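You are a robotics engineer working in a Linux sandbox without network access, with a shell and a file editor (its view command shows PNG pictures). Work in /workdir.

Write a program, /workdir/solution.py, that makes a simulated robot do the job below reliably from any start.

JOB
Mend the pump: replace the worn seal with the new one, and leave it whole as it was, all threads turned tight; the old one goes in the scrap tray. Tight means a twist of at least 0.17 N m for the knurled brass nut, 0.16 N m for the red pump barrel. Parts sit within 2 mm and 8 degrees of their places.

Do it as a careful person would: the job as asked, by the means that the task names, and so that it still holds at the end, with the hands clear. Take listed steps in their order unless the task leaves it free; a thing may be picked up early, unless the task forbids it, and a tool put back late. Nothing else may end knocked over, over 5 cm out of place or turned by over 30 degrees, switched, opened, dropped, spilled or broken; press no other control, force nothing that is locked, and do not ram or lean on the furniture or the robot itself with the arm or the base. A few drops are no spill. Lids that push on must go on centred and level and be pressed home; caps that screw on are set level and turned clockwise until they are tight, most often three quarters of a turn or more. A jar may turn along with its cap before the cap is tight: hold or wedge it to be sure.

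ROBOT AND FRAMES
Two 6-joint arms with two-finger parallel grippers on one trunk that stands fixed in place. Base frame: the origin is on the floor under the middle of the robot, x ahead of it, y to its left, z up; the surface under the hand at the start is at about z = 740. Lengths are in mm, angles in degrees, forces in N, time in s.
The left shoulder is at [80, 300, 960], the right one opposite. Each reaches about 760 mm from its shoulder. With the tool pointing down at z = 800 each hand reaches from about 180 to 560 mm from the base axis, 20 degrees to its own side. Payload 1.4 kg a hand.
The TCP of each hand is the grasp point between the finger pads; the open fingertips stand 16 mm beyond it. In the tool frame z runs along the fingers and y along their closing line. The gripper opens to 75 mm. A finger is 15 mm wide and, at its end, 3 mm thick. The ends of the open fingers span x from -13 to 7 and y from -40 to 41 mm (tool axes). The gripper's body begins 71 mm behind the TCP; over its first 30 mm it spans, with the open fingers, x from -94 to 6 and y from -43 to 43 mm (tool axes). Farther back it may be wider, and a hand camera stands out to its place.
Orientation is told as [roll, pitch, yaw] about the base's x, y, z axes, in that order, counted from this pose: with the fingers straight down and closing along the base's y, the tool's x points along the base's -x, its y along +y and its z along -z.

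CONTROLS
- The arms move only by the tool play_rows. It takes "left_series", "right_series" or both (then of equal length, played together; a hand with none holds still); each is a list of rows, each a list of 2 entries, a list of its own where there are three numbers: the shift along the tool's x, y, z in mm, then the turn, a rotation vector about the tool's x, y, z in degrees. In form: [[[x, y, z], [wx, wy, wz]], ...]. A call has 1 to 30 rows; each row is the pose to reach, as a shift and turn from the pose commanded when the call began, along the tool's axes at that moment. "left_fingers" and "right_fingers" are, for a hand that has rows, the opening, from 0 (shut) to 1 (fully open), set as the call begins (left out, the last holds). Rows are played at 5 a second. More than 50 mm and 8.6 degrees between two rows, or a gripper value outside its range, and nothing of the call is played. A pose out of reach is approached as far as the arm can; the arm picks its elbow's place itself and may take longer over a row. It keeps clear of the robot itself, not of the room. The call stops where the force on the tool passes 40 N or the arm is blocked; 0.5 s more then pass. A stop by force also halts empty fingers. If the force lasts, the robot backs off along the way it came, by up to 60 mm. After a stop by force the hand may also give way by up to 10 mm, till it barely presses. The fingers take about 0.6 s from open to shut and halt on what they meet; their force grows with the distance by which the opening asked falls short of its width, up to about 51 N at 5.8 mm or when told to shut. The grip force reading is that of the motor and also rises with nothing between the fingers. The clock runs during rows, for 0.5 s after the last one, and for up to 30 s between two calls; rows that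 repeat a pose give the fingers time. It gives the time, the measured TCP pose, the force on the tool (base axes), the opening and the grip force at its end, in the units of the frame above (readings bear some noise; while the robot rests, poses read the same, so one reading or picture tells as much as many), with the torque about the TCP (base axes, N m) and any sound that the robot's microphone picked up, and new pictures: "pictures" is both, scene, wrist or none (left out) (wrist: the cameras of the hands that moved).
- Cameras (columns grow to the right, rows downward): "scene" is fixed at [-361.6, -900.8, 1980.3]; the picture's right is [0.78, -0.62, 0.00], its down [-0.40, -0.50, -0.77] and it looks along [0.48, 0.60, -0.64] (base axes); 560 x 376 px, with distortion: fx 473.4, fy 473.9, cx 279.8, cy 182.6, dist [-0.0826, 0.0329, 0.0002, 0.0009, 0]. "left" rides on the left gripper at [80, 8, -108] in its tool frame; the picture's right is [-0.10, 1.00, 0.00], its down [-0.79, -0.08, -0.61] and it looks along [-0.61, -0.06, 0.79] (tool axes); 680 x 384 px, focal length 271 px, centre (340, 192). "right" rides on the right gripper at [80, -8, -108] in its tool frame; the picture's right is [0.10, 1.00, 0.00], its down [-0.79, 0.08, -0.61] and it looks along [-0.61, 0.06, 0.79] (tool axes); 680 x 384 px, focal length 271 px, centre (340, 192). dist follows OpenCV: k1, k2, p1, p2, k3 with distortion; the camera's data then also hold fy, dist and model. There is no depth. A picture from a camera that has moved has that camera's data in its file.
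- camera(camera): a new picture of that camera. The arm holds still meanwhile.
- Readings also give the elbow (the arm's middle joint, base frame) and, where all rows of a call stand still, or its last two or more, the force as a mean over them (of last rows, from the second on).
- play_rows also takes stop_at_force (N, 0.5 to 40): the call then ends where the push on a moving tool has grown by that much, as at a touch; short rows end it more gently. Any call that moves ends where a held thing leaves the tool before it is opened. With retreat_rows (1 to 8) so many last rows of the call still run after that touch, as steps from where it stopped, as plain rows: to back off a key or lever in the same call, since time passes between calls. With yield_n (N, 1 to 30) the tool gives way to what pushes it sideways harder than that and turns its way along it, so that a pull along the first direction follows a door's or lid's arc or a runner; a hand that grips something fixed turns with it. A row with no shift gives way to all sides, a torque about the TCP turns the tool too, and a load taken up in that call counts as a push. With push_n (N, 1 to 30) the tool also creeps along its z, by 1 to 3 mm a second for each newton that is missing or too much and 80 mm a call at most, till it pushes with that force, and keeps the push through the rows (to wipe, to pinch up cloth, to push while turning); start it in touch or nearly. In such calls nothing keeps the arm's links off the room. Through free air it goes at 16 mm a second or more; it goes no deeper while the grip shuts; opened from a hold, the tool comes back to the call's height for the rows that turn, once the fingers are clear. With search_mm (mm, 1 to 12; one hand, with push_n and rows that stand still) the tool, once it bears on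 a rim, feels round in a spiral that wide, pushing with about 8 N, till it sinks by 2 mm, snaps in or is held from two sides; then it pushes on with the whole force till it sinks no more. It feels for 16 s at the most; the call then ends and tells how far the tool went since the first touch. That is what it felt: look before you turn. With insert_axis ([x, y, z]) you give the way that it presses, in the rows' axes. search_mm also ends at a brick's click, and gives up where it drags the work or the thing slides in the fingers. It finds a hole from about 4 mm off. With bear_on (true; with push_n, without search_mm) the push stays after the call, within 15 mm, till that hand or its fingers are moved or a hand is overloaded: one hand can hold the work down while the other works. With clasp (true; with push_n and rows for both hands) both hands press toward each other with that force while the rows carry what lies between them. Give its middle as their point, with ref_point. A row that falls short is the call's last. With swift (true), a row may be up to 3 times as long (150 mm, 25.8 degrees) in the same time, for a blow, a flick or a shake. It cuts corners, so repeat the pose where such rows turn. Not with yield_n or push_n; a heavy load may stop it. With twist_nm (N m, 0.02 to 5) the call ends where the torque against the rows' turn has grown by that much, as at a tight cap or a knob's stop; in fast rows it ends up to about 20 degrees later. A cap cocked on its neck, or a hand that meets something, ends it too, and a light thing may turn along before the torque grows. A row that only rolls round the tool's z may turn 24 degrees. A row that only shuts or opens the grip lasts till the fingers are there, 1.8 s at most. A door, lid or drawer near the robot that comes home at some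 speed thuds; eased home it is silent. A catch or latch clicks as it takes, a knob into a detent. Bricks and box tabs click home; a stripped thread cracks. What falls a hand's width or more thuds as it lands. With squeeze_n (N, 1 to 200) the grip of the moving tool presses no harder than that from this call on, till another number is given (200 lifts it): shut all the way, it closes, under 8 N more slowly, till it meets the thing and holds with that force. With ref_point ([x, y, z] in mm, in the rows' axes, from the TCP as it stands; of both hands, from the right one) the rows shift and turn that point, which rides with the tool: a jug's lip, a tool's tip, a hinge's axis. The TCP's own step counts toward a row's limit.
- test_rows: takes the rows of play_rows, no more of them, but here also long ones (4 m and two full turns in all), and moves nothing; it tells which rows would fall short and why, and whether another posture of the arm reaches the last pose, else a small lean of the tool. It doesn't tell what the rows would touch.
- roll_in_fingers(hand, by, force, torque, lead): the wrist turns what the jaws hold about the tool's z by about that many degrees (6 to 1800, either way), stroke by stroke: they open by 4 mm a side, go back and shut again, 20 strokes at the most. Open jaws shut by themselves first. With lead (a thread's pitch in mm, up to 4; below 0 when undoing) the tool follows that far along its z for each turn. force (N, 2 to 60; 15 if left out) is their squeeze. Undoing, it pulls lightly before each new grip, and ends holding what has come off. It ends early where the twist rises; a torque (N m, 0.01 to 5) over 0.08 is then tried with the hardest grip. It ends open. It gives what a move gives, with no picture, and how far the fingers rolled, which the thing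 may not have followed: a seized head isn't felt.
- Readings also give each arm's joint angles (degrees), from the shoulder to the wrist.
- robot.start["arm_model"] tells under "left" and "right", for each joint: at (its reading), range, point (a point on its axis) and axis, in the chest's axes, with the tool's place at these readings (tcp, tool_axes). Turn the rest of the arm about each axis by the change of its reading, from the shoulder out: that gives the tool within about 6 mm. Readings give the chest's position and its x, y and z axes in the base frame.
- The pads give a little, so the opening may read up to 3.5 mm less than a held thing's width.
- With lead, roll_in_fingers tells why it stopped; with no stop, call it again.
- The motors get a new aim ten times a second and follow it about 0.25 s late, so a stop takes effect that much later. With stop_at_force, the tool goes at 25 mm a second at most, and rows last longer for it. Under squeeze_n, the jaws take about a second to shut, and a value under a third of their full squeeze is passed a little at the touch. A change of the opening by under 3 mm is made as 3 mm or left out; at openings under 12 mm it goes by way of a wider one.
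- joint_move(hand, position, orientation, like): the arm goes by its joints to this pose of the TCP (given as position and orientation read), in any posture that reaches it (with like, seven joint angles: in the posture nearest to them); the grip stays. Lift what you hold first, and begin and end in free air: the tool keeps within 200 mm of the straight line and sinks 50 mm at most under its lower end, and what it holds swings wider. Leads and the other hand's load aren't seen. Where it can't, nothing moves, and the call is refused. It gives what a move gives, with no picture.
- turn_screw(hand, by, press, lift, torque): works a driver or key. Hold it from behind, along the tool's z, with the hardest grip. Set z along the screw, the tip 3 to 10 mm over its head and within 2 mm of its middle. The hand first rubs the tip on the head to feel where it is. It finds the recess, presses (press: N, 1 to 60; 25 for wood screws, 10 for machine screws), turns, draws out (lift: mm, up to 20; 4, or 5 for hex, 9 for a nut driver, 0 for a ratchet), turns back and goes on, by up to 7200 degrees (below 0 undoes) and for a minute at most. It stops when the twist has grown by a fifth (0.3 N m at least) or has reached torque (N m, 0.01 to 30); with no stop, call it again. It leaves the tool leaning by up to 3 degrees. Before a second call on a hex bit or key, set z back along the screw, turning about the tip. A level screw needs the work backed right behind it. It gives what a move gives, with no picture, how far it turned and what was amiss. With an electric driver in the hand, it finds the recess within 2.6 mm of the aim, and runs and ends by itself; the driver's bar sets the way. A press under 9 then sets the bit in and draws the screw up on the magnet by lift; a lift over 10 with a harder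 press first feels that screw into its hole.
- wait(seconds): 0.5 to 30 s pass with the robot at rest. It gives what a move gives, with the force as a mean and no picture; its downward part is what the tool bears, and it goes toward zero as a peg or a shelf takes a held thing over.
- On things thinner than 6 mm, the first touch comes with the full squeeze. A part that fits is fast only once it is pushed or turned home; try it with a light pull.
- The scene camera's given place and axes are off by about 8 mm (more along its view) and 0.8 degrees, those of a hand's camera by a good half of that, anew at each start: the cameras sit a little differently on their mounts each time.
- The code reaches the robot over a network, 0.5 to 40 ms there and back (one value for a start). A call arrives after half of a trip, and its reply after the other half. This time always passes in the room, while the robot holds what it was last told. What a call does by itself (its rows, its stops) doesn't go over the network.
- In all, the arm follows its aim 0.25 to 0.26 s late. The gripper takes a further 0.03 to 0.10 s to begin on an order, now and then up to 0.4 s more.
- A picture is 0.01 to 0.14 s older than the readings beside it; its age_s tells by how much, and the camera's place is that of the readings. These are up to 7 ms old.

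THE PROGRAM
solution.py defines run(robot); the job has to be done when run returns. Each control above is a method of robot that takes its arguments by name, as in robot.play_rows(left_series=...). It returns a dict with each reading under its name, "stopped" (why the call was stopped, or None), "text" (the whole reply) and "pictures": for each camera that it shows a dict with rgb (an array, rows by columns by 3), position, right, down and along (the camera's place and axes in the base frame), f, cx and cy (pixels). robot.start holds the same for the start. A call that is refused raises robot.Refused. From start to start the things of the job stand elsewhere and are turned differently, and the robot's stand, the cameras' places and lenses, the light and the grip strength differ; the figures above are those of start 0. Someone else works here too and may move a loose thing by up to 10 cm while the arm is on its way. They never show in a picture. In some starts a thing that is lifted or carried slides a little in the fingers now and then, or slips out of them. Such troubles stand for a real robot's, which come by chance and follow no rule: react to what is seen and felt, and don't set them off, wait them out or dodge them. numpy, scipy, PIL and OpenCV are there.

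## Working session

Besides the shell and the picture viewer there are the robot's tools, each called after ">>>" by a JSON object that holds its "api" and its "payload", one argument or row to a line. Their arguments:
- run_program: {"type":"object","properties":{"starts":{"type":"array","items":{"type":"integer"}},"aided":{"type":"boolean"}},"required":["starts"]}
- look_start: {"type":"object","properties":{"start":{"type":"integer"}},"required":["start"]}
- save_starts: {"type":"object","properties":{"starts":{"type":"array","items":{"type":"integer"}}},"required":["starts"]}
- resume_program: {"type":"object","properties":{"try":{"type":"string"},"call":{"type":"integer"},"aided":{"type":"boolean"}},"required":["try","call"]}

Start 0 reads:
time: 0.0
left_position: [398.7, 300.0, 886.3]
left_orientation: [-0.8, -0.7, -0.1]
left_force: [-0.1, 0.8, -0.9]
left_torque: [0.0, -0.01, -0.03]
left_width: 75.0
left_gripper_force: 0.0
left_joint angles: [-0.3, 26.4, 0.0, 93.3, 59.6, 89.2, -0.4]
left_elbow: [196.9, 300.9, 1196.0]
right_position: [398.0, -296.2, 885.1]
right_orientation: [0.5, -0.6, 0.9]
right_force: [-0.3, 0.6, 0.8]
right_torque: [-0.02, 0.03, 0.02]
right_width: 75.0
right_gripper_force: 0.1
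right_joint angles: [0.4, 26.4, 0.0, 93.6, 59.4, 89.5, -0.5]
right_elbow: [197.1, -299.2, 1196.0]
chest position: [-0.1, -0.1, 960.0]
chest axes: [[1.0, 0.0, 0.0], [0.0, 1.0, 0.0], [0.0, 0.0, 1.0]]
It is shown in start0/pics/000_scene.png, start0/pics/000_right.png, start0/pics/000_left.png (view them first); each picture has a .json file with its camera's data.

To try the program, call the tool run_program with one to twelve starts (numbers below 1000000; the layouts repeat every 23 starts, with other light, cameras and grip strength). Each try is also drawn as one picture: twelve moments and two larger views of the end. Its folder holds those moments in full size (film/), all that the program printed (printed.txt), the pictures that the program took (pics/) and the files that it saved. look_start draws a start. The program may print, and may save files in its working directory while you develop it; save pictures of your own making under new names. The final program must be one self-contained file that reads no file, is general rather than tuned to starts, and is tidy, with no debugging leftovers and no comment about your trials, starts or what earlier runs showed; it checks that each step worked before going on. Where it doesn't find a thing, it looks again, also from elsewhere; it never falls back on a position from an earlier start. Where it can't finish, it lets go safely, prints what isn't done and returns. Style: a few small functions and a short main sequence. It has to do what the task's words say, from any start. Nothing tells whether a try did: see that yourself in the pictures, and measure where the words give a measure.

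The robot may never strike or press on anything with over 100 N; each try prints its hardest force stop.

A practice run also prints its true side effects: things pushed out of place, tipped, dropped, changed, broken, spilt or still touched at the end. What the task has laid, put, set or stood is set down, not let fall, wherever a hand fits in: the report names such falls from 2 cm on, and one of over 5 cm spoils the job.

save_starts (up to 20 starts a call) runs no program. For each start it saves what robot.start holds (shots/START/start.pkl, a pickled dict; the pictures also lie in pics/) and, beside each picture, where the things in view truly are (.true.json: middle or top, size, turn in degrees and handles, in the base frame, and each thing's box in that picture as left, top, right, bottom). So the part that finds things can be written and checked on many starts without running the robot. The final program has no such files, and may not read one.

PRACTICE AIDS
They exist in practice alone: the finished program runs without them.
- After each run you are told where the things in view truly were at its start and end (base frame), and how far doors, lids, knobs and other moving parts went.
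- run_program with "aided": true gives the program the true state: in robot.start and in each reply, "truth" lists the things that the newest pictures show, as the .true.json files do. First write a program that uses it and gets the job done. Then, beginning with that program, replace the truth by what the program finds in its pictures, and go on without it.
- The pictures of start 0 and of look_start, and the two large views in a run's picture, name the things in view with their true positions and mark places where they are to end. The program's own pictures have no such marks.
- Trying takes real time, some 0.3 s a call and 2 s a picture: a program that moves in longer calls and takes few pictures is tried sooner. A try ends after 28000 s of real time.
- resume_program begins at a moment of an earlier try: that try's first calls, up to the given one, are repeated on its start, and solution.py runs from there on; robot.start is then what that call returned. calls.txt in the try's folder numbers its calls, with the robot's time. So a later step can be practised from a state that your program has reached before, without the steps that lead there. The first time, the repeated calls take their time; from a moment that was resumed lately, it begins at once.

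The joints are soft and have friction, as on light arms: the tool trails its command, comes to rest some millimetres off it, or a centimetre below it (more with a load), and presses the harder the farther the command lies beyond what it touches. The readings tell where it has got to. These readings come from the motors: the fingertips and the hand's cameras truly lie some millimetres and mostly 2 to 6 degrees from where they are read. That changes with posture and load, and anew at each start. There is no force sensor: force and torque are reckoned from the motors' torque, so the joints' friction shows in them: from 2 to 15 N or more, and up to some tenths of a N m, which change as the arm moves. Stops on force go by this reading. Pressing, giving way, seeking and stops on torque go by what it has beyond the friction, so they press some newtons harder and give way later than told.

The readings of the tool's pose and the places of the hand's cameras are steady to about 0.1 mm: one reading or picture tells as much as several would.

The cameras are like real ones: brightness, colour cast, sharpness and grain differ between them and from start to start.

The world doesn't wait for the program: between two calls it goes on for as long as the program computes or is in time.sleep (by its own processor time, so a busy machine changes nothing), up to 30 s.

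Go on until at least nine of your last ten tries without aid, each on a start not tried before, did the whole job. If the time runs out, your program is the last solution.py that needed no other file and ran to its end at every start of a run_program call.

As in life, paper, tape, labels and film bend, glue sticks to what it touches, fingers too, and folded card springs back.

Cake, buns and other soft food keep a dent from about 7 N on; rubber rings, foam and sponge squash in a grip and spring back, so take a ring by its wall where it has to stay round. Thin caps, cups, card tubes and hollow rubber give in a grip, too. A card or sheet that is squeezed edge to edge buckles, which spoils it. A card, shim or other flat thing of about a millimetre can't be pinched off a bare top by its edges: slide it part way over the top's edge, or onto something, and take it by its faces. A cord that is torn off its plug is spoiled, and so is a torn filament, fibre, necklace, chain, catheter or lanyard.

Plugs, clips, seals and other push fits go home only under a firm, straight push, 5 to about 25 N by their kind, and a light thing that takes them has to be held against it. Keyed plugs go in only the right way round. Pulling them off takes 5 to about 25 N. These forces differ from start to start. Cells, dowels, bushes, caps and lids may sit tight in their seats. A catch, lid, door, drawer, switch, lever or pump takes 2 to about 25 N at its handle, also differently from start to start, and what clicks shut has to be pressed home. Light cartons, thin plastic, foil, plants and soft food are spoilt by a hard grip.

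```bash
cd /workdir; ls -laR . | head -50; cat start0/pics/*.json; nproc; free -g; python3 -c "import cv2, scipy, numpy; print(cv2.__version__, scipy.__version__, numpy.__version__)"; pip list 2>/dev/null
```

```text
.:
total 16
drwxr-xr-x  4 agent agent 4096 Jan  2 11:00 .
drwxr-xr-x 22 root  root  4096 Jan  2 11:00 ..
drwxr-xr-x  2 agent agent 4096 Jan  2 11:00 pics
drwxr-xr-x  3 agent agent 4096 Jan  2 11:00 start0

./pics:
total 8
drwxr-xr-x 2 agent agent 4096 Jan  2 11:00 .
drwxr-xr-x 4 agent agent 4096 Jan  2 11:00 ..

./start0:
total 12
drwxr-xr-x 3 agent agent 4096 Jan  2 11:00 .
drwxr-xr-x 4 agent agent 4096 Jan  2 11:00 ..
drwxr-xr-x 2 agent agent 4096 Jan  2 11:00 pics

./start0/pics:
total 928
drwxr-xr-x 2 agent agent   4096 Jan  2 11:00 .
drwxr-xr-x 3 agent agent   4096 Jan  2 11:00 ..
-rw-r--r-- 1 agent agent    197 Jan  1  1970 000_left.json
-rw-r--r-- 1 agent agent 270924 Jan  1  1970 000_left.png
-rw-r--r-- 1 agent agent    195 Jan  1  1970 000_right.json
-rw-r--r-- 1 agent agent 326736 Jan  1  1970 000_right.png
-rw-r--r-- 1 agent agent    274 Jan  1  1970 000_scene.json
-rw-r--r-- 1 agent agent 326643 Jan  1  1970 000_scene.png
{"position": [318.2, 310.7, 993.5], "right": [0.0983, 0.9951, -0.0116], "down": [0.7797, -0.0698, 0.6223], "along": [0.6185, -0.0702, -0.7827], "f": 271.1, "cx": 340.0, "cy": 192.0, "age_s": 0.024}{"position": [318.6, -306.4, 992.2], "right": [-0.1144, 0.9933, 0.009], "down": [0.7793, 0.0841, 0.6209], "along": [0.6161, 0.0781, -0.7838], "f": 271.1, "cx": 340.0, "cy": 192.0, "age_s": 0.024}{"position": [-361.6, -900.8, 1980.3], "right": [0.7831, -0.622, 0.0], "down": [-0.3961, -0.4987, -0.771], "along": [0.4795, 0.6037, -0.6368], "f": 473.4, "cx": 279.8, "cy": 182.6, "fy": 473.9, "dist": [-0.0826, 0.0329, 0.0002, 0.0009, 0], "model":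 "radial", "age_s": 0.048}2
               total        used        free      shared  buff/cache   available
Mem:               3           0           3           0           0           3
Swap:              0           0           0
4.12.0 1.16.1 2.3.5
```

View /workdir/start0/pics/000_scene.png

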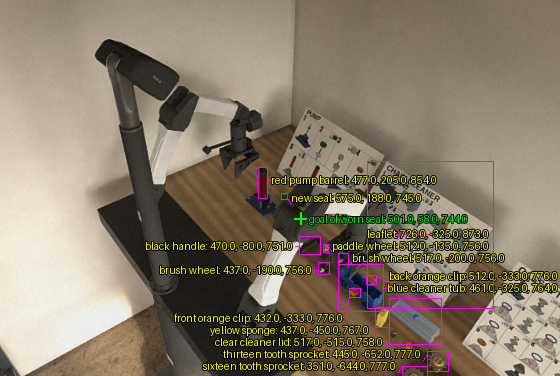

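View /workdir/start0/pics/000_right.png

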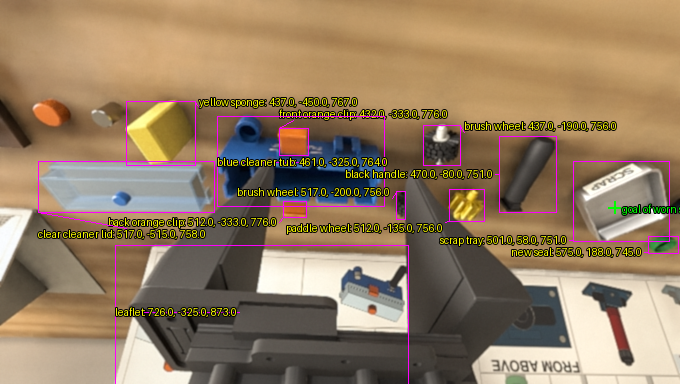

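View /workdir/start0/pics/000_left.png

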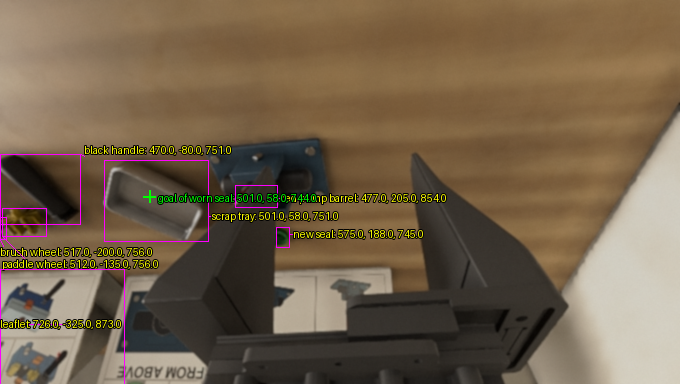

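>>> {"api": "save_starts", "payload": {
  "starts": [0,1,2,3,4,5,6,7,8,9,10,11]
}}

```text
shots/0: start.pkl, pics/000_scene.true.json, pics/000_right.true.json, pics/000_left.true.json
shots/1: start.pkl, pics/000_scene.true.json, pics/000_right.true.json, pics/000_left.true.json
shots/2: start.pkl, pics/000_scene.true.json, pics/000_right.true.json, pics/000_left.true.json
shots/3: start.pkl, pics/000_scene.true.json, pics/000_right.true.json, pics/000_left.true.json
shots/4: start.pkl, pics/000_scene.true.json, pics/000_right.true.json, pics/000_left.true.json
shots/5: start.pkl, pics/000_scene.true.json, pics/000_right.true.json, pics/000_left.true.json
shots/6: start.pkl, pics/000_scene.true.json, pics/000_right.true.json, pics/000_left.true.json
shots/7: start.pkl, pics/000_scene.true.json, pics/000_right.true.json, pics/000_left.true.json
shots/8: start.pkl, pics/000_scene.true.json, pics/000_right.true.json, pics/000_left.true.json
shots/9: start.pkl, pics/000_scene.true.json, pics/000_right.true.json, pics/000_left.true.json
shots/10: start.pkl, pics/000_scene.true.json, pics/000_right.true.json, pics/000_left.true.json
shots/11: start.pkl, pics/000_scene.true.json, pics/000_right.true.json, pics/000_left.true.json
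```

```bash
cd /workdir; ls -R shots/0; cat shots/0/pics/000_scene.true.json; echo; cat shots/0/pics/000_left.true.json; echo; python3 -c "
import pickle
d=pickle.load(open('shots/0/start.pkl','rb'))
for k,v in d.items():
    if k=='pictures':
        for c,p in v.items(): print(c,{a:(b if a!='rgb' else b.shape) for a,b in p.items()})
    else: print(k,repr(v))
"
```

```text
shots/0:
pics
start.pkl

shots/0/pics:
000_left.json
000_left.png
000_left.true.json
000_right.json
000_right.png
000_right.true.json
000_scene.json
000_scene.png
000_scene.true.json
{"time_s": 0.0, "things": [{"name": "new seal", "centre": [575.0, 188.0, 745.0], "size": [29.0, 29.0, 10.0], "yaw": -85.0, "tilt": 0, "foot_top_z": [740.0, 750.0], "box": [281, 193, 287, 199]}, {"name": "red pump barrel", "centre": [477.0, 205.0, 854.0], "size": [35.0, 35.0, 128.0], "yaw": -90.0, "tilt": 0, "foot_top_z": [790.0, 918.0], "box": [258, 167, 267, 198]}, {"name": "scrap", "top": [501.0, 58.0, 744.0], "size": [69.0, 94.0], "yaw": -42.0}, {"name": "front orange clip", "centre": [432.0, -333.0, 776.0], "handles": [[425.0, -333.0, 778.0]], "moves": "turns", "axis": [0.0, -1.0, 0.0], "pivot": [445.0, -333.0, 774.0], "now": 80.0, "shut_open": [0.0, 80.0], "box": [349, 288, 360, 297]}, {"name": "blue cleaner tub", "centre": [461.0, -325.0, 764.0], "size": [150.0, 66.0, 48.0], "yaw": -90.0, "tilt": 0, "foot_top_z": [740.0, 788.0], "box": [338, 264, 383, 311]}, {"name": "back orange clip", "centre": [512.0, -333.0, 776.0], "handles": [[519.0, -333.0, 777.0]], "moves": "turns", "axis": [0.0, 1.0, 0.0], "pivot": [499.0, -333.0, 774.0], "now": 80.0, "shut_open": [0.0, 80.0], "box": [366, 275, 376, 284]}, {"name": "brush wheel", "centre": [437.0, -190.0, 756.0], "size": [33.0, 44.0, 33.0], "yaw": -75.0, "tilt": 0, "foot_top_z":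 [740.0, 773.0], "box": [318, 262, 329, 274]}, {"name": "yellow sponge", "centre": [437.0, -450.0, 767.0], "size": [20.0, 36.0, 54.0], "yaw": -76.0, "tilt": 0, "foot_top_z": [740.0, 794.0], "box": [375, 307, 389, 327]}, {"name": "brush wheel", "centre": [517.0, -200.0, 756.0], "size": [33.0, 44.0, 33.0], "yaw": -84.0, "tilt": 0, "foot_top_z": [740.0, 773.0], "box": [338, 253, 348, 264]}, {"name": "paddle wheel", "centre": [512.0, -135.0, 756.0], "size": [33.0, 44.0, 33.0], "yaw": -100.0, "tilt": 0, "foot_top_z": [740.0, 773.0], "box": [323, 244, 328, 252]}, {"name": "black handle", "centre": [470.0, -80.0, 751.0], "size": [22.0, 89.0, 23.0], "yaw": -86.0, "tilt": 0, "foot_top_z": [740.0, 763.0], "box": [299, 236, 320, 254]}, {"name": "clear cleaner lid", "centre": [517.0, -515.0, 758.0], "size": [156.0, 50.0, 37.0], "yaw": -87.0, "tilt": 0, "foot_top_z": [740.0, 777.0], "box": [389, 298, 441, 344]}, {"name": "scrap tray", "centre": [501.0, 58.0, 751.0], "size": [75.0, 100.0, 22.0], "yaw": -42.0, "tilt": 0, "foot_top_z": [740.0, 762.0]}, {"name": "leaflet", "centre": [726.0, -325.0, 873.0], "size": [420.0, 193.0, 265.0], "yaw": -90.0, "tilt": 0, "foot_top_z": [740.0, 1005.0], "box": [367, 161, 493, 308]}, {"name": "sixteen tooth sprocket", "centre": [351.0, -644.0, 777.0], "size": [67.0, 67.0, 2.0], "yaw": -119.0, "tilt": 0, "foot_top_z": [776.0, 778.0], "box": [402, 366, 427, 381]}, {"name": "thirteen tooth sprocket", "centre": [445.0, -652.0, 777.0], "size": [55.0, 55.0, 2.0], "yaw": -112.0, "tilt": 0, "foot_top_z": [776.0, 778.0], "box": [427, 351, 448, 371]}]}
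{"time_s": 0.0, "things": [{"name": "new seal", "centre": [575.0, 188.0, 745.0], "size": [29.0, 29.0, 10.0], "yaw": -85.0, "tilt": 0, "foot_top_z": [740.0, 750.0], "box": [276, 227, 289, 247]}, {"name": "red pump barrel", "centre": [477.0, 205.0, 854.0], "size": [35.0, 35.0, 128.0], "yaw": -90.0, "tilt": 0, "foot_top_z": [790.0, 918.0], "box": [235, 185, 277, 207]}, {"name": "scrap", "top": [501.0, 58.0, 744.0], "size": [69.0, 94.0], "yaw": -42.0}, {"name": "front orange clip", "centre": [432.0, -333.0, 776.0], "handles": [[425.0, -333.0, 778.0]], "moves": "turns", "axis": [0.0, -1.0, 0.0], "pivot": [445.0, -333.0, 774.0], "now": 80.0, "shut_open": [0.0, 80.0]}, {"name": "blue cleaner tub", "centre": [461.0, -325.0, 764.0], "size": [150.0, 66.0, 48.0], "yaw": -90.0, "tilt": 0, "foot_top_z": [740.0, 788.0]}, {"name": "back orange clip", "centre": [512.0, -333.0, 776.0], "handles": [[519.0, -333.0, 777.0]], "moves": "turns", "axis": [0.0, 1.0, 0.0], "pivot": [499.0, -333.0, 774.0], "now": 80.0, "shut_open": [0.0, 80.0]}, {"name": "brush wheel", "centre": [437.0, -190.0, 756.0], "size": [33.0, 44.0, 33.0], "yaw": -75.0, "tilt": 0, "foot_top_z": [740.0, 773.0]}, {"name": "yellow sponge", "centre": [437.0, -450.0, 767.0], "size": [20.0, 36.0, 54.0], "yaw": -76.0, "tilt": 0, "foot_top_z": [740.0, 794.0]}, {"name": "brush wheel", "centre": [517.0, -200.0, 756.0], "size": [33.0, 44.0, 33.0], "yaw": -84.0, "tilt": 0, "foot_top_z": [740.0, 773.0], "box": [0, 217, 6, 239]}, {"name": "paddle wheel", "centre": [512.0, -135.0, 756.0], "size": [33.0, 44.0, 33.0], "yaw": -100.0, "tilt": 0, "foot_top_z": [740.0, 773.0], "box": [2, 208, 46, 236]}, {"name": "black handle", "centre": [470.0, -80.0, 751.0], "size": [22.0, 89.0, 23.0], "yaw": -86.0, "tilt": 0, "foot_top_z": [740.0, 763.0], "box":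 [0, 154, 80, 224]}, {"name": "clear cleaner lid", "centre": [517.0, -515.0, 758.0], "size": [156.0, 50.0, 37.0], "yaw": -87.0, "tilt": 0, "foot_top_z": [740.0, 777.0]}, {"name": "scrap tray", "centre": [501.0, 58.0, 751.0], "size": [75.0, 100.0, 22.0], "yaw": -42.0, "tilt": 0, "foot_top_z": [740.0, 762.0], "box": [104, 160, 208, 241]}, {"name": "leaflet", "centre": [726.0, -325.0, 873.0], "size": [420.0, 193.0, 265.0], "yaw": -90.0, "tilt": 0, "foot_top_z": [740.0, 1005.0], "box": [0, 269, 124, 384]}, {"name": "sixteen tooth sprocket", "centre": [351.0, -644.0, 777.0], "size": [67.0, 67.0, 2.0], "yaw": -119.0, "tilt": 0, "foot_top_z": [776.0, 778.0]}, {"name": "thirteen tooth sprocket", "centre": [445.0, -652.0, 777.0], "size": [55.0, 55.0, 2.0], "yaw": -112.0, "tilt": 0, "foot_top_z": [776.0, 778.0]}]}
stopped None
text 'time: 0.0\nleft_position: [398.7, 300.0, 886.3]\nleft_orientation: [-0.8, -0.7, -0.1]\nleft_force: [-0.1, 0.8, -0.9]\nleft_torque: [0.0, -0.01, -0.03]\nleft_width: 75.0\nleft_gripper_force: 0.0\nleft_joint angles: [-0.3, 26.4, 0.0, 93.3, 59.6, 89.2, -0.4]\nleft_elbow: [196.9, 300.9, 1196.0]\nright_position: [398.0, -296.2, 885.1]\nright_orientation: [0.5, -0.6, 0.9]\nright_force: [-0.3, 0.6, 0.8]\nright_torque: [-0.02, 0.03, 0.02]\nright_width: 75.0\nright_gripper_force: 0.1\nright_joint angles: [0.4, 26.4, 0.0, 93.6, 59.4, 89.5, -0.5]\nright_elbow: [197.1, -299.2, 1196.0]\nchest position: [-0.1, -0.1, 960.0]\nchest axes: [[1.0, 0.0, 0.0], [0.0, 1.0, 0.0], [0.0, 0.0, 1.0]]'
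time 0.0
left_position [398.7, 300.0, 886.3]
left_orientation [-0.8, -0.7, -0.1]
left_force [-0.1, 0.8, -0.9]
left_torque [0.0, -0.01, -0.03]
left_width 75.0
left_gripper_force 0.0
left_joint angles [-0.3, 26.4, 0.0, 93.3, 59.6, 89.2, -0.4]
left_elbow [196.9, 300.9, 1196.0]
right_position [398.0, -296.2, 885.1]
right_orientation [0.5, -0.6, 0.9]
right_force [-0.3, 0.6, 0.8]
right_torque [-0.02, 0.03, 0.02]
right_width 75.0
right_gripper_force 0.1
right_joint angles [0.4, 26.4, 0.0, 93.6, 59.4, 89.5, -0.5]
right_elbow [197.1, -299.2, 1196.0]
chest position [-0.1, -0.1, 960.0]
chest axes [[1.0, 0.0, 0.0], [0.0, 1.0, 0.0], [0.0, 0.0, 1.0]]
scene {'position': array([-361.6, -900.8, 1980.3]), 'right': array([ 0.7831, -0.622 ,  0.    ]), 'down': array([-0.3961, -0.4987, -0.771 ]), 'along': array([ 0.4795,  0.6037, -0.6368]), 'f': 473.4, 'cx': 279.8, 'cy': 182.6, 'fy': 473.9, 'dist': array([-0.0826,  0.0329,  0.0002,  0.0009,  0.    ]), 'model': 'radial', 'age_s': 0.048, 'rgb': (376, 560, 3)}
right {'position': array([ 318.6, -306.4,  992.2]), 'right': array([-0.1144,  0.9933,  0.009 ]), 'down': array([0.7793, 0.0841, 0.6209]), 'along': array([ 0.6161,  0.0781, -0.7838]), 'f': 271.1, 'cx': 340.0, 'cy': 192.0, 'age_s': 0.024, 'rgb': (384, 680, 3)}
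left {'position': array([318.2, 310.7, 993.5]), 'right': array([ 0.0983,  0.9951, -0.0116]), 'down': array([ 0.7797, -0.0698,  0.6223]), 'along': array([ 0.6185, -0.0702, -0.7827]), 'f': 271.1, 'cx': 340.0, 'cy': 192.0, 'age_s': 0.024, 'rgb': (384, 680, 3)}
arm_model {'left': {'at': [-0.34, 26.42, 0.01, 93.3, 59.62, 89.2, -0.44], 'range': [[-148.0, 173.0], [-88.0, 118.0], [0.0, 0.0], [2.0, 175.0], [-88.0, 88.0], [2.0, 178.0], [-118.0, 118.0]], 'point': [[60.0, 300.0, -40.9], [80.0, 300.1, 0.0], [80.0, 300.1, 0.0], [197.5, 300.8, 236.4], [440.0, 302.2, 167.1], [480.3, 302.5, 93.6], [441.3, 301.7, 57.8]], 'axis': [[0.0, 0.0, -1.0], [-0.0059, 1.0, 0.0], [0.0, 0.0, 0.0], [-0.0059, 1.0, 0.0], [-0.0059, 1.0, 0.0], [0.9999, 0.0059, 0.0116], [-0.0117, 0.0139, 0.9998]], 'slides': [False, False, False, False, False, False, False], 'tcp': [398.8, 300.0, -73.7], 'tool_axes': [[-0.9999, 0.0018, -0.0117], [0.002, 0.9999, -0.0138], [0.0117, -0.0139, -0.9998]]}, 'right': {'at': [0.44, 26.43, 0.0, 93.58, 59.42, 89.48, -0.46], 'range': [[-148.0, 173.0], [-88.0, 118.0], [0.0, 0.0], [2.0, 175.0], [-88.0, 88.0], [2.0, 178.0], [-118.0, 118.0]], 'point': [[60.0, -300.0, -40.9], [80.0, -299.8, 0.0], [80.0, -299.8, 0.0], [197.5, -298.9, 236.4], [439.7, -297.0, 165.8], [479.9, -296.8, 92.2], [440.7, -296.7, 56.5]], 'axis': [[0.0, 0.0, 1.0], [-0.0077, 1.0, 0.0], [0.0, 0.0, 0.0], [-0.0077, 1.0, 0.0], [-0.0077, 1.0, 0.0], [-0.9999, -0.0077, -0.0099], [0.0098, 0.0091, -0.9999]], 'slides': [False, False, False, False, False, False, False], 'tcp': [398.0, -296.2, -74.9], 'tool_axes': [[-0.9998, -0.0157, -0.01], [-0.0158, 0.9998, 0.009], [0.0098, 0.0091, -0.9999]]}}
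```

>>> {"api": "save_starts", "payload": {
  "starts": [12,13,14,15,16,17,18,19,20,21,22]
}}

```text
shots/12: start.pkl, pics/000_scene.true.json, pics/000_right.true.json, pics/000_left.true.json
shots/13: start.pkl, pics/000_scene.true.json, pics/000_right.true.json, pics/000_left.true.json
shots/14: start.pkl, pics/000_scene.true.json, pics/000_right.true.json, pics/000_left.true.json
shots/15: start.pkl, pics/000_scene.true.json, pics/000_right.true.json, pics/000_left.true.json
shots/16: start.pkl, pics/000_scene.true.json, pics/000_right.true.json, pics/000_left.true.json
shots/17: start.pkl, pics/000_scene.true.json, pics/000_right.true.json, pics/000_left.true.json
shots/18: start.pkl, pics/000_scene.true.json, pics/000_right.true.json, pics/000_left.true.json
shots/19: start.pkl, pics/000_scene.true.json, pics/000_right.true.json, pics/000_left.true.json
shots/20: start.pkl, pics/000_scene.true.json, pics/000_right.true.json, pics/000_left.true.json
shots/21: start.pkl, pics/000_scene.true.json, pics/000_right.true.json, pics/000_left.true.json
shots/22: start.pkl, pics/000_scene.true.json, pics/000_right.true.json, pics/000_left.true.json
```

```bash
cd /workdir; python3 -c "
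import json,pickle
from PIL import Image
for s in range(23):
    t=json.load(open(f'shots/{s}/pics/000_scene.true.json'))['things']
    d=pickle.load(open(f'shots/{s}/start.pkl','rb'))
    print(s, d['left_position'], d['right_position'], d['pictures']['scene']['position'], d['chest position'])
    for x in t:
        if any(k in x['name'] for k in ['seal','pump','scrap tray','nut','plunger']): print('    ',x['name'],x.get('centre'),x.get('size'),x.get('yaw'),x.get('foot_top_z'))
    print('      others:',[x['name'] for x in t if not any(k in x['name'] for k in ['seal','pump','scrap','nut','plunger'])][:5])
im=Image.open('shots/0/pics/000_scene.png').crop((220,90,420,260)).resize((1200,1020),Image.LANCZOS); im.save('/tmp/a.png')
"
```

```text
0 [398.7, 300.0, 886.3] [398.0, -296.2, 885.1] [-361.6 -900.8 1980.3] [-0.1, -0.1, 960.0]
     new seal [575.0, 188.0, 745.0] [29.0, 29.0, 10.0] -85.0 [740.0, 750.0]
     red pump barrel [477.0, 205.0, 854.0] [35.0, 35.0, 128.0] -90.0 [790.0, 918.0]
     scrap tray [501.0, 58.0, 751.0] [75.0, 100.0, 22.0] -42.0 [740.0, 762.0]
      others: ['front orange clip', 'blue cleaner tub', 'back orange clip', 'brush wheel', 'yellow sponge']
1 [397.4, 301.2, 885.6] [398.0, -300.8, 884.6] [ 111.  -388.7 1630.1] [-0.0, 0.1, 960.2]
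     new seal [538.0, 7.0, 745.0] [29.0, 29.0, 10.0] -40.0 [740.0, 750.0]
     red pump barrel [477.0, 105.0, 854.0] [35.0, 35.0, 128.0] -90.0 [790.0, 918.0]
     scrap tray [358.0, -49.0, 751.0] [75.0, 100.0, 22.0] 162.0 [740.0, 762.0]
      others: ['brush wheel', 'front orange clip', 'brush wheel', 'paddle wheel', 'black handle']
2 [399.1, 302.9, 885.6] [397.5, -300.2, 884.5] [  89.3 -648.5 1828.3] [-0.0, 0.2, 960.1]
     new seal [446.0, 162.0, 745.0] [29.0, 29.0, 10.0] -142.0 [740.0, 750.0]
     red pump barrel [477.0, 55.0, 854.0] [35.0, 35.0, 128.0] -90.0 [790.0, 918.0]
     scrap tray [432.0, -113.0, 751.0] [75.0, 100.0, 22.0] 85.0 [740.0, 762.0]
      others: ['brush wheel', 'black handle', 'paddle wheel', 'brush wheel', 'front orange clip']
3 [398.4, 304.9, 886.1] [399.6, -301.8, 884.6] [-178.8 -830.  2194.3] [-0.1, 0.0, 960.0]
     new seal [514.0, 265.0, 745.0] [29.0, 29.0, 10.0] 40.0 [740.0, 750.0]
     red pump barrel [477.0, 155.0, 854.0] [35.0, 35.0, 128.0] -90.0 [790.0, 918.0]
     scrap tray [366.0, 76.0, 751.0] [75.0, 100.0, 22.0] -139.0 [740.0, 762.0]
      others: ['front orange clip', 'brush wheel', 'blue cleaner tub', 'back orange clip', 'brush wheel']
4 [398.2, 299.3, 885.7] [402.1, -299.6, 885.0] [ 121.2 -390.  1613.4] [-0.2, -0.0, 959.9]
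     new seal [444.0, 208.0, 745.0] [29.0, 29.0, 10.0] -18.0 [740.0, 750.0]
     red pump barrel [477.0, 105.0, 854.0] [35.0, 35.0, 128.0] -90.0 [790.0, 918.0]
     scrap tray [449.0, -30.0, 751.0] [75.0, 100.0, 22.0] -87.0 [740.0, 762.0]
      others: ['brush wheel', 'brush wheel', 'front orange clip', 'paddle wheel', 'black handle']
5 [391.1, 299.9, 891.5] [402.0, -301.1, 885.0] [  75.    74.1 1666.7] [0.0, 0.1, 960.0]
     new seal [371.0, 50.0, 745.0] [29.0, 29.0, 10.0] -133.0 [740.0, 750.0]
     red pump barrel [477.0, 55.0, 854.0] [35.0, 35.0, 128.0] -90.0 [790.0, 918.0]
     scrap tray [423.0, -151.0, 751.0] [75.0, 100.0, 22.0] 79.0 [740.0, 762.0]
      others: ['brush wheel', 'black handle', 'paddle wheel', 'brush wheel', 'front orange clip']
6 [399.8, 298.6, 886.0] [398.6, -300.4, 884.5] [  35.  -442.9 1581.4] [0.0, -0.0, 959.9]
     new seal [407.0, 86.0, 745.0] [29.0, 29.0, 10.0] 1.0 [740.0, 750.0]
     red pump barrel [477.0, 105.0, 854.0] [35.0, 35.0, 128.0] -90.0 [790.0, 918.0]
     scrap tray [400.0, -31.0, 751.0] [75.0, 100.0, 22.0] 122.0 [740.0, 762.0]
      others: ['brush wheel', 'brush wheel', 'front orange clip', 'paddle wheel', 'black handle']
7 [397.3, 301.1, 885.5] [398.8, -299.1, 884.3] [ -70.5 -365.9 1602.2] [0.0, -0.0, 960.1]
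     new seal [539.0, -72.0, 745.0] [29.0, 29.0, 10.0] -16.0 [740.0, 750.0]
     red pump barrel [477.0, 105.0, 854.0] [35.0, 35.0, 128.0] -90.0 [790.0, 918.0]
     scrap tray [402.0, -56.0, 751.0] [75.0, 100.0, 22.0] -56.0 [740.0, 762.0]
      others: ['brush wheel', 'brush wheel', 'front orange clip', 'paddle wheel', 'black handle']
8 [397.4, 300.7, 891.8] [397.8, -301.9, 890.4] [ -56.  -980.3 2068. ] [0.0, -0.1, 959.9]
     new seal [468.0, 2.0, 745.0] [29.0, 29.0, 10.0] 102.0 [740.0, 750.0]
     red pump barrel [477.0, 155.0, 854.0] [35.0, 35.0, 128.0] -90.0 [790.0, 918.0]
     scrap tray [552.0, -31.0, 751.0] [75.0, 100.0, 22.0] 8.0 [740.0, 762.0]
      others: ['front orange clip', 'brush wheel', 'blue cleaner tub', 'back orange clip', 'brush wheel']
9 [401.3, 295.6, 885.4] [392.2, -304.7, 885.2] [ 140.5 -408.7 1584.3] [-0.2, -0.1, 960.0]
     new seal [450.0, -93.0, 745.0] [29.0, 29.0, 10.0] -74.0 [740.0, 750.0]
     red pump barrel [477.0, 105.0, 854.0] [35.0, 35.0, 128.0] -90.0 [790.0, 918.0]
     scrap tray [366.0, 78.0, 751.0] [75.0, 100.0, 22.0] -177.0 [740.0, 762.0]
      others: ['brush wheel', 'front orange clip', 'brush wheel', 'paddle wheel', 'blue cleaner tub']
10 [402.3, 299.1, 885.2] [398.1, -299.7, 884.6] [ 206.2 -857.1 1754.1] [0.1, -0.2, 960.0]
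     new seal [495.0, -21.0, 745.0] [29.0, 29.0, 10.0] -29.0 [740.0, 750.0]
     red pump barrel [477.0, 105.0, 854.0] [35.0, 35.0, 128.0] -90.0 [790.0, 918.0]
     scrap tray [315.0, -16.0, 751.0] [75.0, 100.0, 22.0] 153.0 [740.0, 762.0]
      others: ['brush wheel', 'brush wheel', 'front orange clip', 'paddle wheel', 'black handle']
11 [398.3, 300.6, 885.6] [398.5, -301.8, 884.7] [   30.9 -1076.5  2006. ] [0.1, -0.3, 960.1]
     new seal [545.0, -15.0, 745.0] [29.0, 29.0, 10.0] -47.0 [740.0, 750.0]
     red pump barrel [477.0, 105.0, 854.0] [35.0, 35.0, 128.0] -90.0 [790.0, 918.0]
     scrap tray [370.0, -38.0, 751.0] [75.0, 100.0, 22.0] -134.0 [740.0, 762.0]
      others: ['brush wheel', 'front orange clip', 'brush wheel', 'paddle wheel', 'black handle']
12 [400.2, 298.9, 885.9] [397.6, -302.1, 884.4] [ 137.6 -777.5 1194.8] [0.0, 0.2, 959.9]
     new seal [343.0, 26.0, 745.0] [29.0, 29.0, 10.0] 102.0 [740.0, 750.0]
     red pump barrel [477.0, 105.0, 854.0] [35.0, 35.0, 128.0] -90.0 [790.0, 918.0]
     scrap tray [451.0, -69.0, 751.0] [75.0, 100.0, 22.0] -146.0 [740.0, 762.0]
      others: ['brush wheel', 'front orange clip', 'brush wheel', 'paddle wheel', 'blue cleaner tub']
13 [401.8, 300.8, 884.9] [401.2, -305.2, 884.8] [ -22.1 -485.2 1565.1] [0.1, -0.0, 960.0]
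     new seal [490.0, -38.0, 745.0] [29.0, 29.0, 10.0] 125.0 [740.0, 750.0]
     red pump barrel [477.0, 105.0, 854.0] [35.0, 35.0, 128.0] -90.0 [790.0, 918.0]
     scrap tray [388.0, -1.0, 751.0] [75.0, 100.0, 22.0] 57.0 [740.0, 762.0]
      others: ['brush wheel', 'front orange clip', 'brush wheel', 'paddle wheel', 'blue cleaner tub']
14 [400.0, 301.0, 884.3] [398.0, -300.6, 884.7] [-218.9 -641.6 1781.9] [0.1, 0.1, 959.9]
     new seal [350.0, 142.0, 745.0] [29.0, 29.0, 10.0] -89.0 [740.0, 750.0]
     red pump barrel [477.0, 105.0, 854.0] [35.0, 35.0, 128.0] -90.0 [790.0, 918.0]
     scrap tray [472.0, -49.0, 751.0] [75.0, 100.0, 22.0] 148.0 [740.0, 762.0]
      others: ['brush wheel', 'front orange clip', 'brush wheel', 'paddle wheel', 'black handle']
15 [390.9, 299.7, 892.1] [399.2, -301.0, 884.3] [-211.3 -411.2 1376.5] [-0.0, -0.0, 960.1]
     new seal [349.0, -19.0, 745.0] [29.0, 29.0, 10.0] 148.0 [740.0, 750.0]
     red pump barrel [477.0, 105.0, 854.0] [35.0, 35.0, 128.0] -90.0 [790.0, 918.0]
     scrap tray [525.0, -35.0, 751.0] [75.0, 100.0, 22.0] -60.0 [740.0, 762.0]
      others: ['brush wheel', 'front orange clip', 'brush wheel', 'paddle wheel', 'black handle']
16 [398.3, 301.6, 885.3] [397.5, -304.7, 884.9] [  55.8 -275.8 1634.4] [0.1, -0.0, 959.9]
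     new seal [581.0, 14.0, 745.0] [29.0, 29.0, 10.0] 131.0 [740.0, 750.0]
     red pump barrel [477.0, 105.0, 854.0] [35.0, 35.0, 128.0] -90.0 [790.0, 918.0]
     scrap tray [459.0, -76.0, 751.0] [75.0, 100.0, 22.0] 111.0 [740.0, 762.0]
      others: ['brush wheel', 'front orange clip', 'brush wheel', 'paddle wheel', 'blue cleaner tub']
17 [398.7, 301.7, 886.0] [400.7, -299.4, 884.7] [ -844.9 -1343.5  2079.7] [-0.1, -0.2, 960.0]
     new seal [455.0, -77.0, 745.0] [29.0, 29.0, 10.0] -33.0 [740.0, 750.0]
     red pump barrel [477.0, 105.0, 854.0] [35.0, 35.0, 128.0] -90.0 [790.0, 918.0]
     scrap tray [358.0, -103.0, 751.0] [75.0, 100.0, 22.0] 180.0 [740.0, 762.0]
      others: ['brush wheel', 'brush wheel', 'front orange clip', 'paddle wheel', 'black handle']
18 [399.3, 298.3, 884.5] [402.2, -301.5, 884.4] [ 141.1 -392.8 1593.9] [-0.1, 0.0, 960.1]
     new seal [484.0, -45.0, 745.0] [29.0, 29.0, 10.0] 37.0 [740.0, 750.0]
     red pump barrel [477.0, 105.0, 854.0] [35.0, 35.0, 128.0] -90.0 [790.0, 918.0]
     scrap tray [561.0, 148.0, 751.0] [75.0, 100.0, 22.0] -161.0 [740.0, 762.0]
      others: ['brush wheel', 'brush wheel', 'front orange clip', 'paddle wheel', 'blue cleaner tub']
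19 [397.8, 300.8, 885.3] [399.1, -304.9, 884.4] [  143.9 -1052.5  2155.3] [-0.0, 0.1, 959.9]
     new seal [507.0, -90.0, 745.0] [29.0, 29.0, 10.0] -175.0 [740.0, 750.0]
     red pump barrel [477.0, 105.0, 854.0] [35.0, 35.0, 128.0] -90.0 [790.0, 918.0]
     scrap tray [329.0, -32.0, 751.0] [75.0, 100.0, 22.0] -36.0 [740.0, 762.0]
      others: ['brush wheel', 'front orange clip', 'brush wheel', 'paddle wheel', 'blue cleaner tub']
20 [389.4, 295.9, 890.1] [397.6, -300.1, 884.7] [ -30.  -527.4 1972.2] [0.1, 0.1, 960.1]
     new seal [503.0, 27.0, 745.0] [29.0, 29.0, 10.0] -63.0 [740.0, 750.0]
     red pump barrel [477.0, 155.0, 854.0] [35.0, 35.0, 128.0] -90.0 [790.0, 918.0]
     scrap tray [419.0, -8.0, 751.0] [75.0, 100.0, 22.0] -177.0 [740.0, 762.0]
      others: ['front orange clip', 'brush wheel', 'blue cleaner tub', 'back orange clip', 'brush wheel']
21 [401.0, 298.7, 884.8] [398.4, -299.7, 881.4] [-173.9 -463.5 1429.5] [-0.0, -0.0, 960.0]
     new seal [355.0, -10.0, 745.0] [29.0, 29.0, 10.0] 142.0 [740.0, 750.0]
     red pump barrel [477.0, 105.0, 854.0] [35.0, 35.0, 128.0] -90.0 [790.0, 918.0]
     scrap tray [467.0, -73.0, 751.0] [75.0, 100.0, 22.0] 40.0 [740.0, 762.0]
      others: ['brush wheel', 'brush wheel', 'front orange clip', 'paddle wheel', 'black handle']
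22 [398.5, 300.2, 886.1] [398.4, -295.3, 884.6] [-172.6 -447.7 1955.5] [0.0, 0.0, 959.9]
     new seal [435.0, 185.0, 745.0] [29.0, 29.0, 10.0] -159.0 [740.0, 750.0]
     red pump barrel [527.0, 155.0, 854.0] [35.0, 35.0, 128.0] -90.0 [790.0, 918.0]
     scrap tray [406.0, 65.0, 751.0] [75.0, 100.0, 22.0] -84.0 [740.0, 762.0]
      others: ['front orange clip', 'brush wheel', 'blue cleaner tub', 'back orange clip', 'brush wheel']
```

View /tmp/a.png

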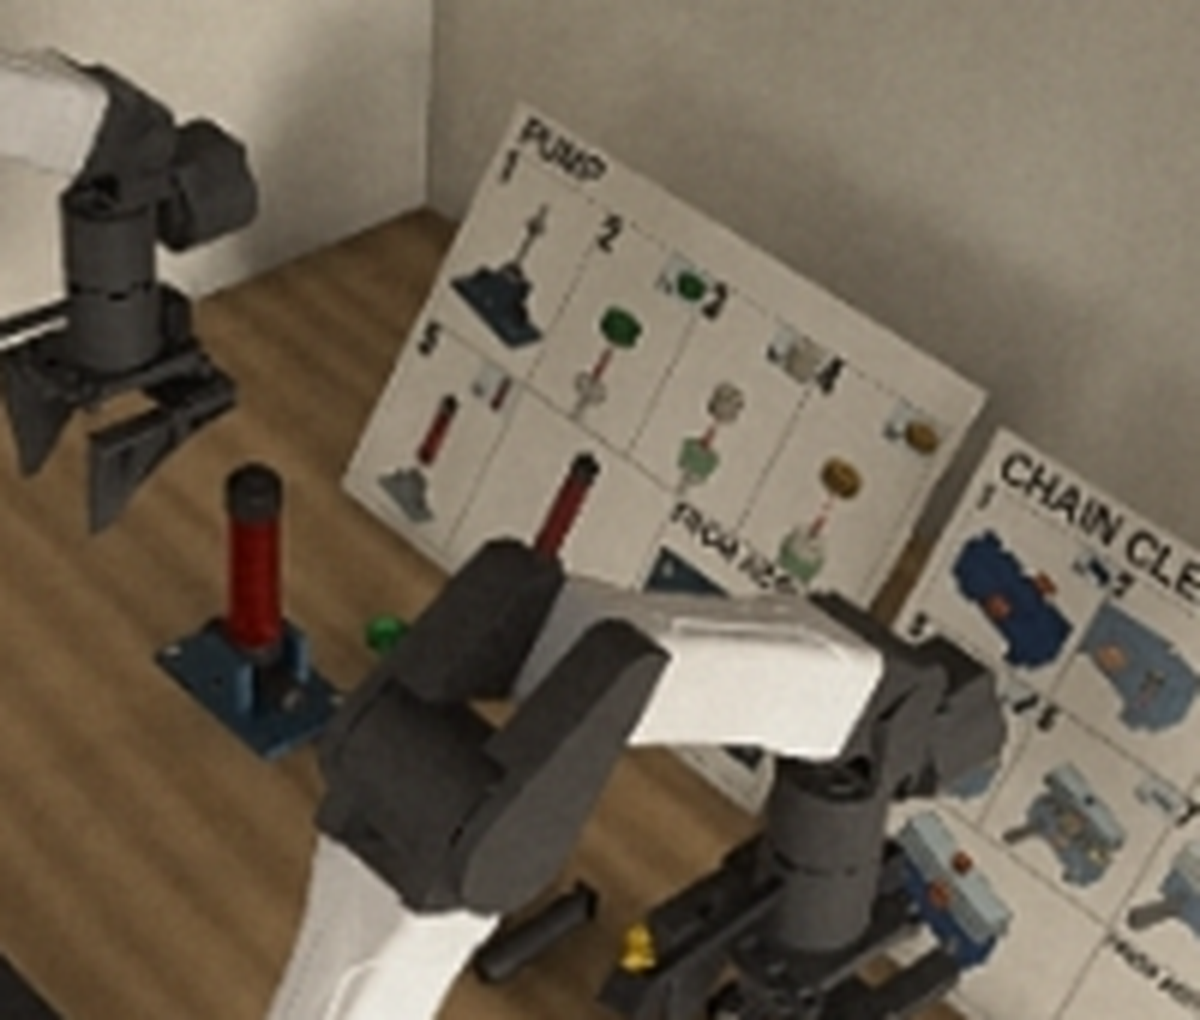

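```bash
cd /workdir; python3 -c "
from PIL import Image
ims=[Image.open(f'shots/{s}/pics/000_scene.png') for s in [1,2,5,12,15,21]]
print([i.size for i in ims])
W=max(i.size[0] for i in ims);H=max(i.size[1] for i in ims)
o=Image.new('RGB',(W*3,H*2))
for k,i in enumerate(ims): o.paste(i,((k%3)*W,(k//3)*H))
o.save('/tmp/a.png')
ims=[Image.open(f'shots/{s}/pics/000_{c}.png') for s in [1,2,5] for c in ['left','right']]
print([i.size for i in ims])
W=max(i.size[0] for i in ims);H=max(i.size[1] for i in ims)
o=Image.new('RGB',(W*2,H*3))
for k,i in enumerate(ims): o.paste(i,((k%2)*W,(k//2)*H))
o.save('/tmp/b.png')
"
```

```text
[(560, 376), (560, 376), (560, 376), (560, 376), (560, 376), (560, 376)]
[(680, 384), (680, 384), (680, 384), (680, 384), (680, 384), (680, 384)]
```

View /tmp/a.png

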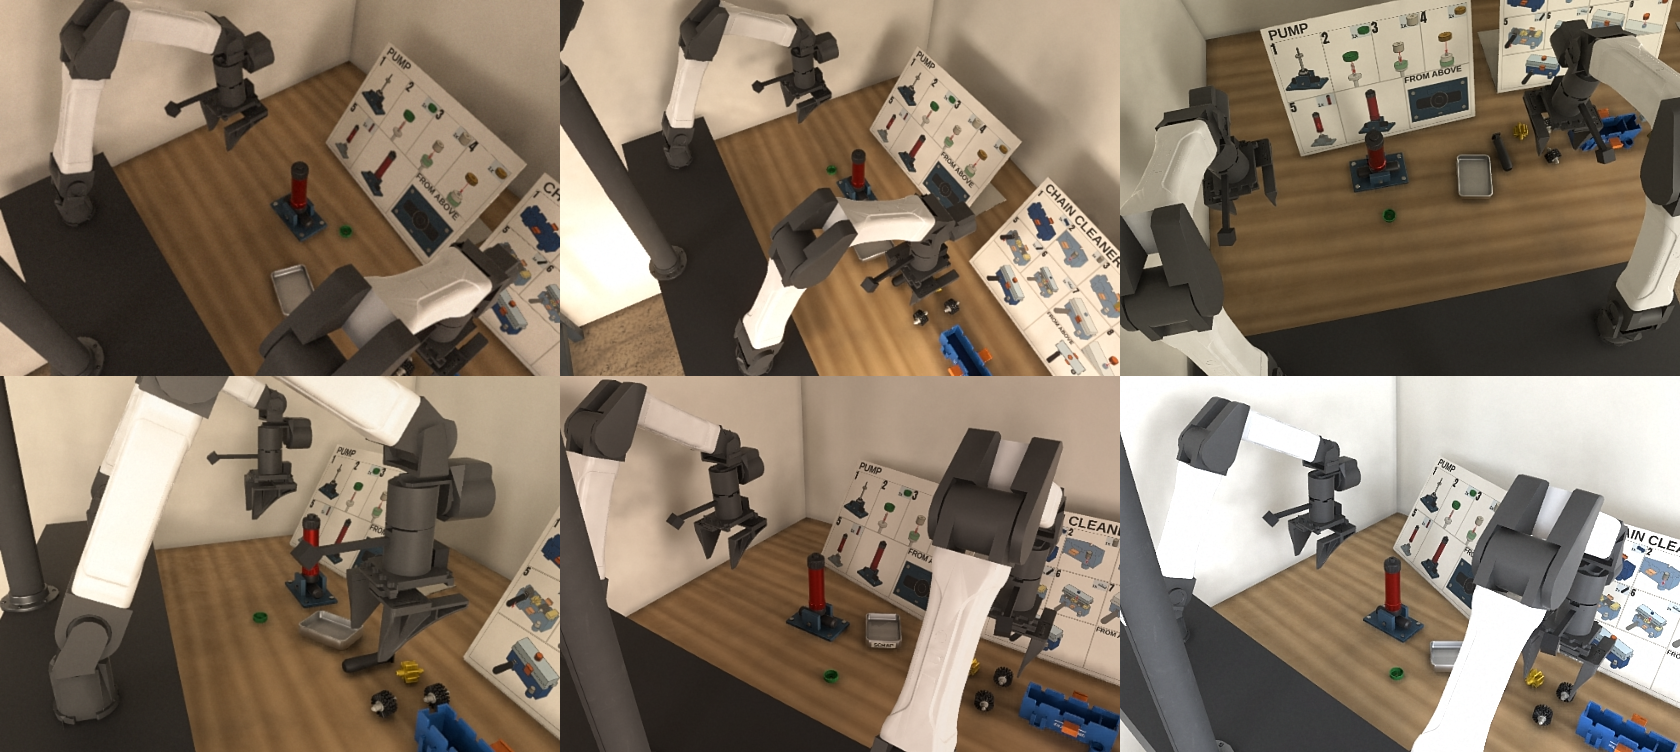

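View /tmp/b.png

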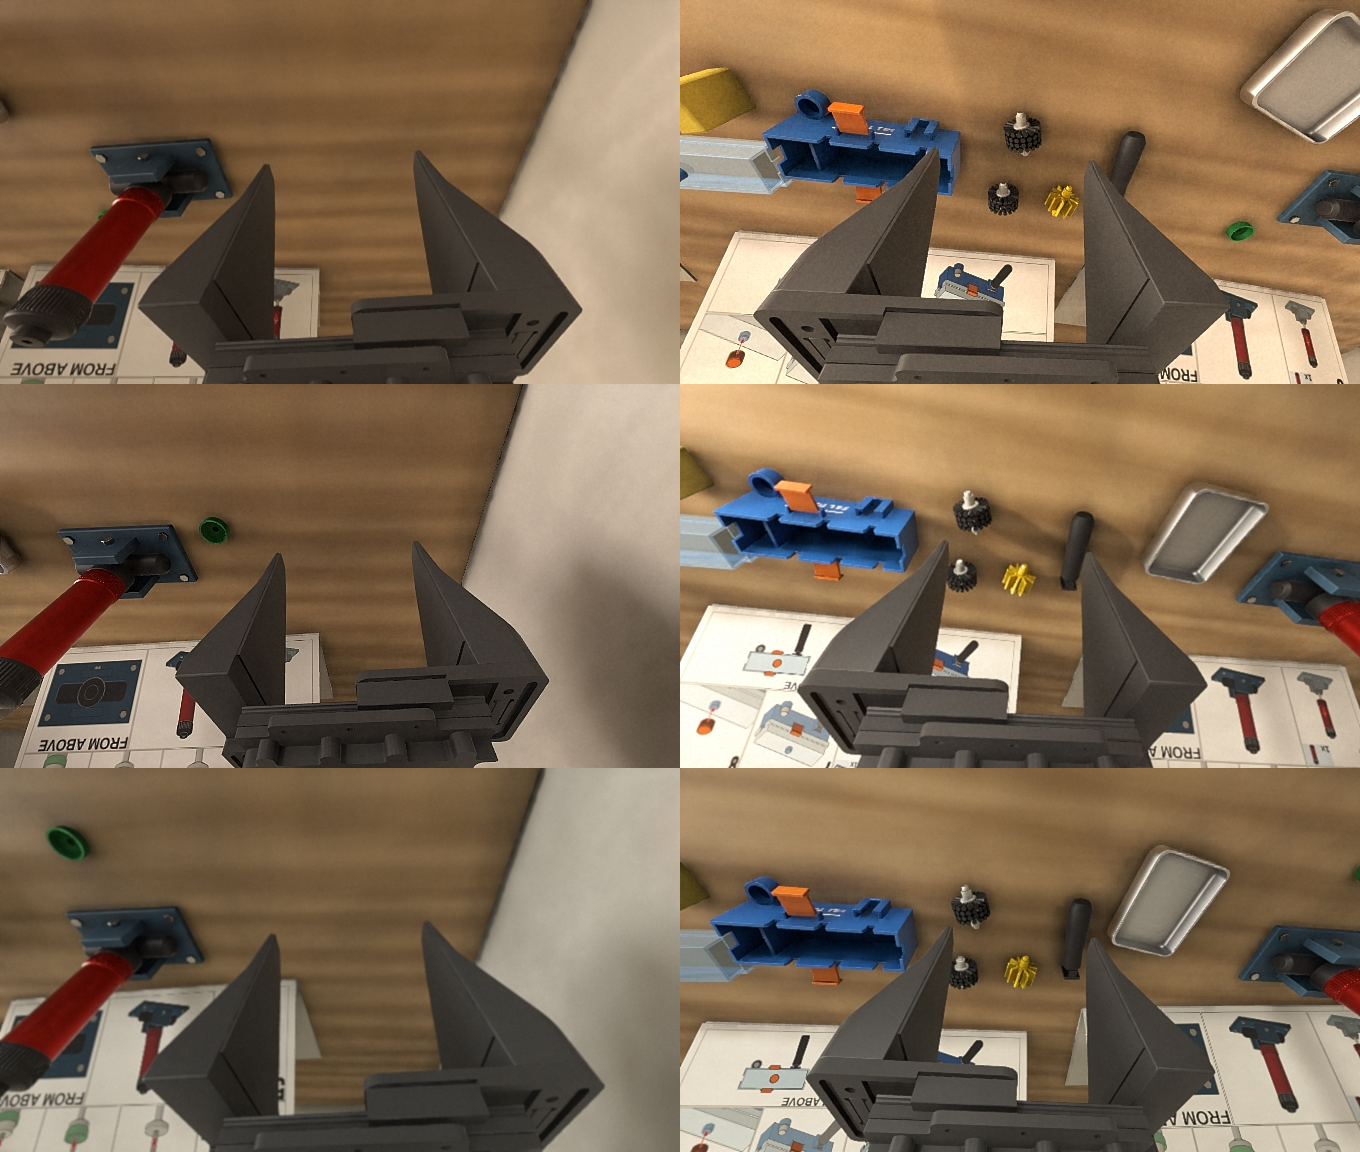

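```bash
mkdir -p /workdir/dev; cd /workdir/dev; cat > lib0.py <<'EOF'
import numpy as np, cv2, pickle
from scipy.spatial.transform import Rotation as Rot
R0 = np.diag([-1.0, 1.0, -1.0])
def rot(rpy): return Rot.from_euler('xyz', rpy, degrees=True).as_matrix() @ R0
def rpy(R): return Rot.from_matrix(R @ R0).as_euler('xyz', degrees=True)
LOG = []
class Arm:
    def __init__(s, robot, side):
        s.robot, s.side, s.last = robot, side, robot.start
    def take(s, r, tag=''):
        s.last = r
        LOG.append((tag, s.side, r))
        g = lambda k: r.get(s.side + '_' + k)
        print(f"{tag:10s} t={r.get('time')} p={g('position')} o={g('orientation')} F={g('force')} T={g('torque')} w={g('width')} g={g('gripper_force')} stop={r.get('stopped')}")
        extra = [l for l in r['text'].split('\n') if not l.startswith(('left_', 'right_', 'time', 'chest'))]
        if extra: print('      ', extra)
        return r
    @property
    def p(s): return np.array(s.last[s.side + '_position'], float)
    @property
    def R(s): return rot(s.last[s.side + '_orientation'])
    def rows(s, rows, fingers=None, tag='rows', **kw):
        a = {s.side + '_series': [[[float(x) for x in r[0]], [float(x) for x in r[1]]] for r in rows]}
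        if fingers is not None: a[s.side + '_fingers'] = fingers
        return s.take(s.robot.play_rows(**a, **kw), tag)
    def goto(s, p, R, step=25, turn=7, hold=1, **kw):
        d = s.R.T @ (np.array(p, float) - s.p)
        w = Rot.from_matrix(s.R.T @ R).as_rotvec(degrees=True)
        n = int(max(1, np.ceil(np.linalg.norm(d) / step), np.ceil(np.linalg.norm(w) / turn)))
        n = min(n, 30 - hold)
        return s.rows([(d * k / n, w * k / n) for k in list(range(1, n + 1)) + [n] * hold], **kw)
def dump():
    pickle.dump(LOG, open('log.pkl', 'wb'))
EOF
cat > e1.py <<'EOF'
def run(robot):
    L = Arm(robot, 'left')
    th = {t['name']: t for t in robot.start['truth']} if isinstance(robot.start['truth'], list) else robot.start['truth']
    print(th.keys())
    c = np.array(th['red pump barrel']['centre'])
    L.goto([400, 250, 980], rot([0, 0, 0]), pictures='wrist')
    L.goto([520, c[1] + 60, 1010], rot([0, -50, 0]), pictures='wrist')
    L.goto([600, c[1] + 40, 1030], rot([0, -50, 0]), pictures='wrist')
    L.goto([600, c[1] - 100, 1030], rot([0, -50, 0]), pictures='wrist')
    L.goto([600, c[1] - 20, 960], rot([0, -40, 0]), pictures='wrist')
    L.goto([c[0], c[1], 990], rot([0, 0, 0]), pictures='both')
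    L.goto([c[0], c[1], 990], rot([0, 0, 0]), pictures='wrist')
    for z in (1020, 1040, 1060, 1080, 1100):
        print(z, robot.test_rows(left_series=[[[0, 0, -(z - 990)], [0, 0, 0]]])['text'])
    L.goto([c[0], c[1], 950], rot([0, 0, 0]), pictures='wrist')
    dump()
EOF
cat lib0.py e1.py > ../solution.py
```

```text
(no output)
```

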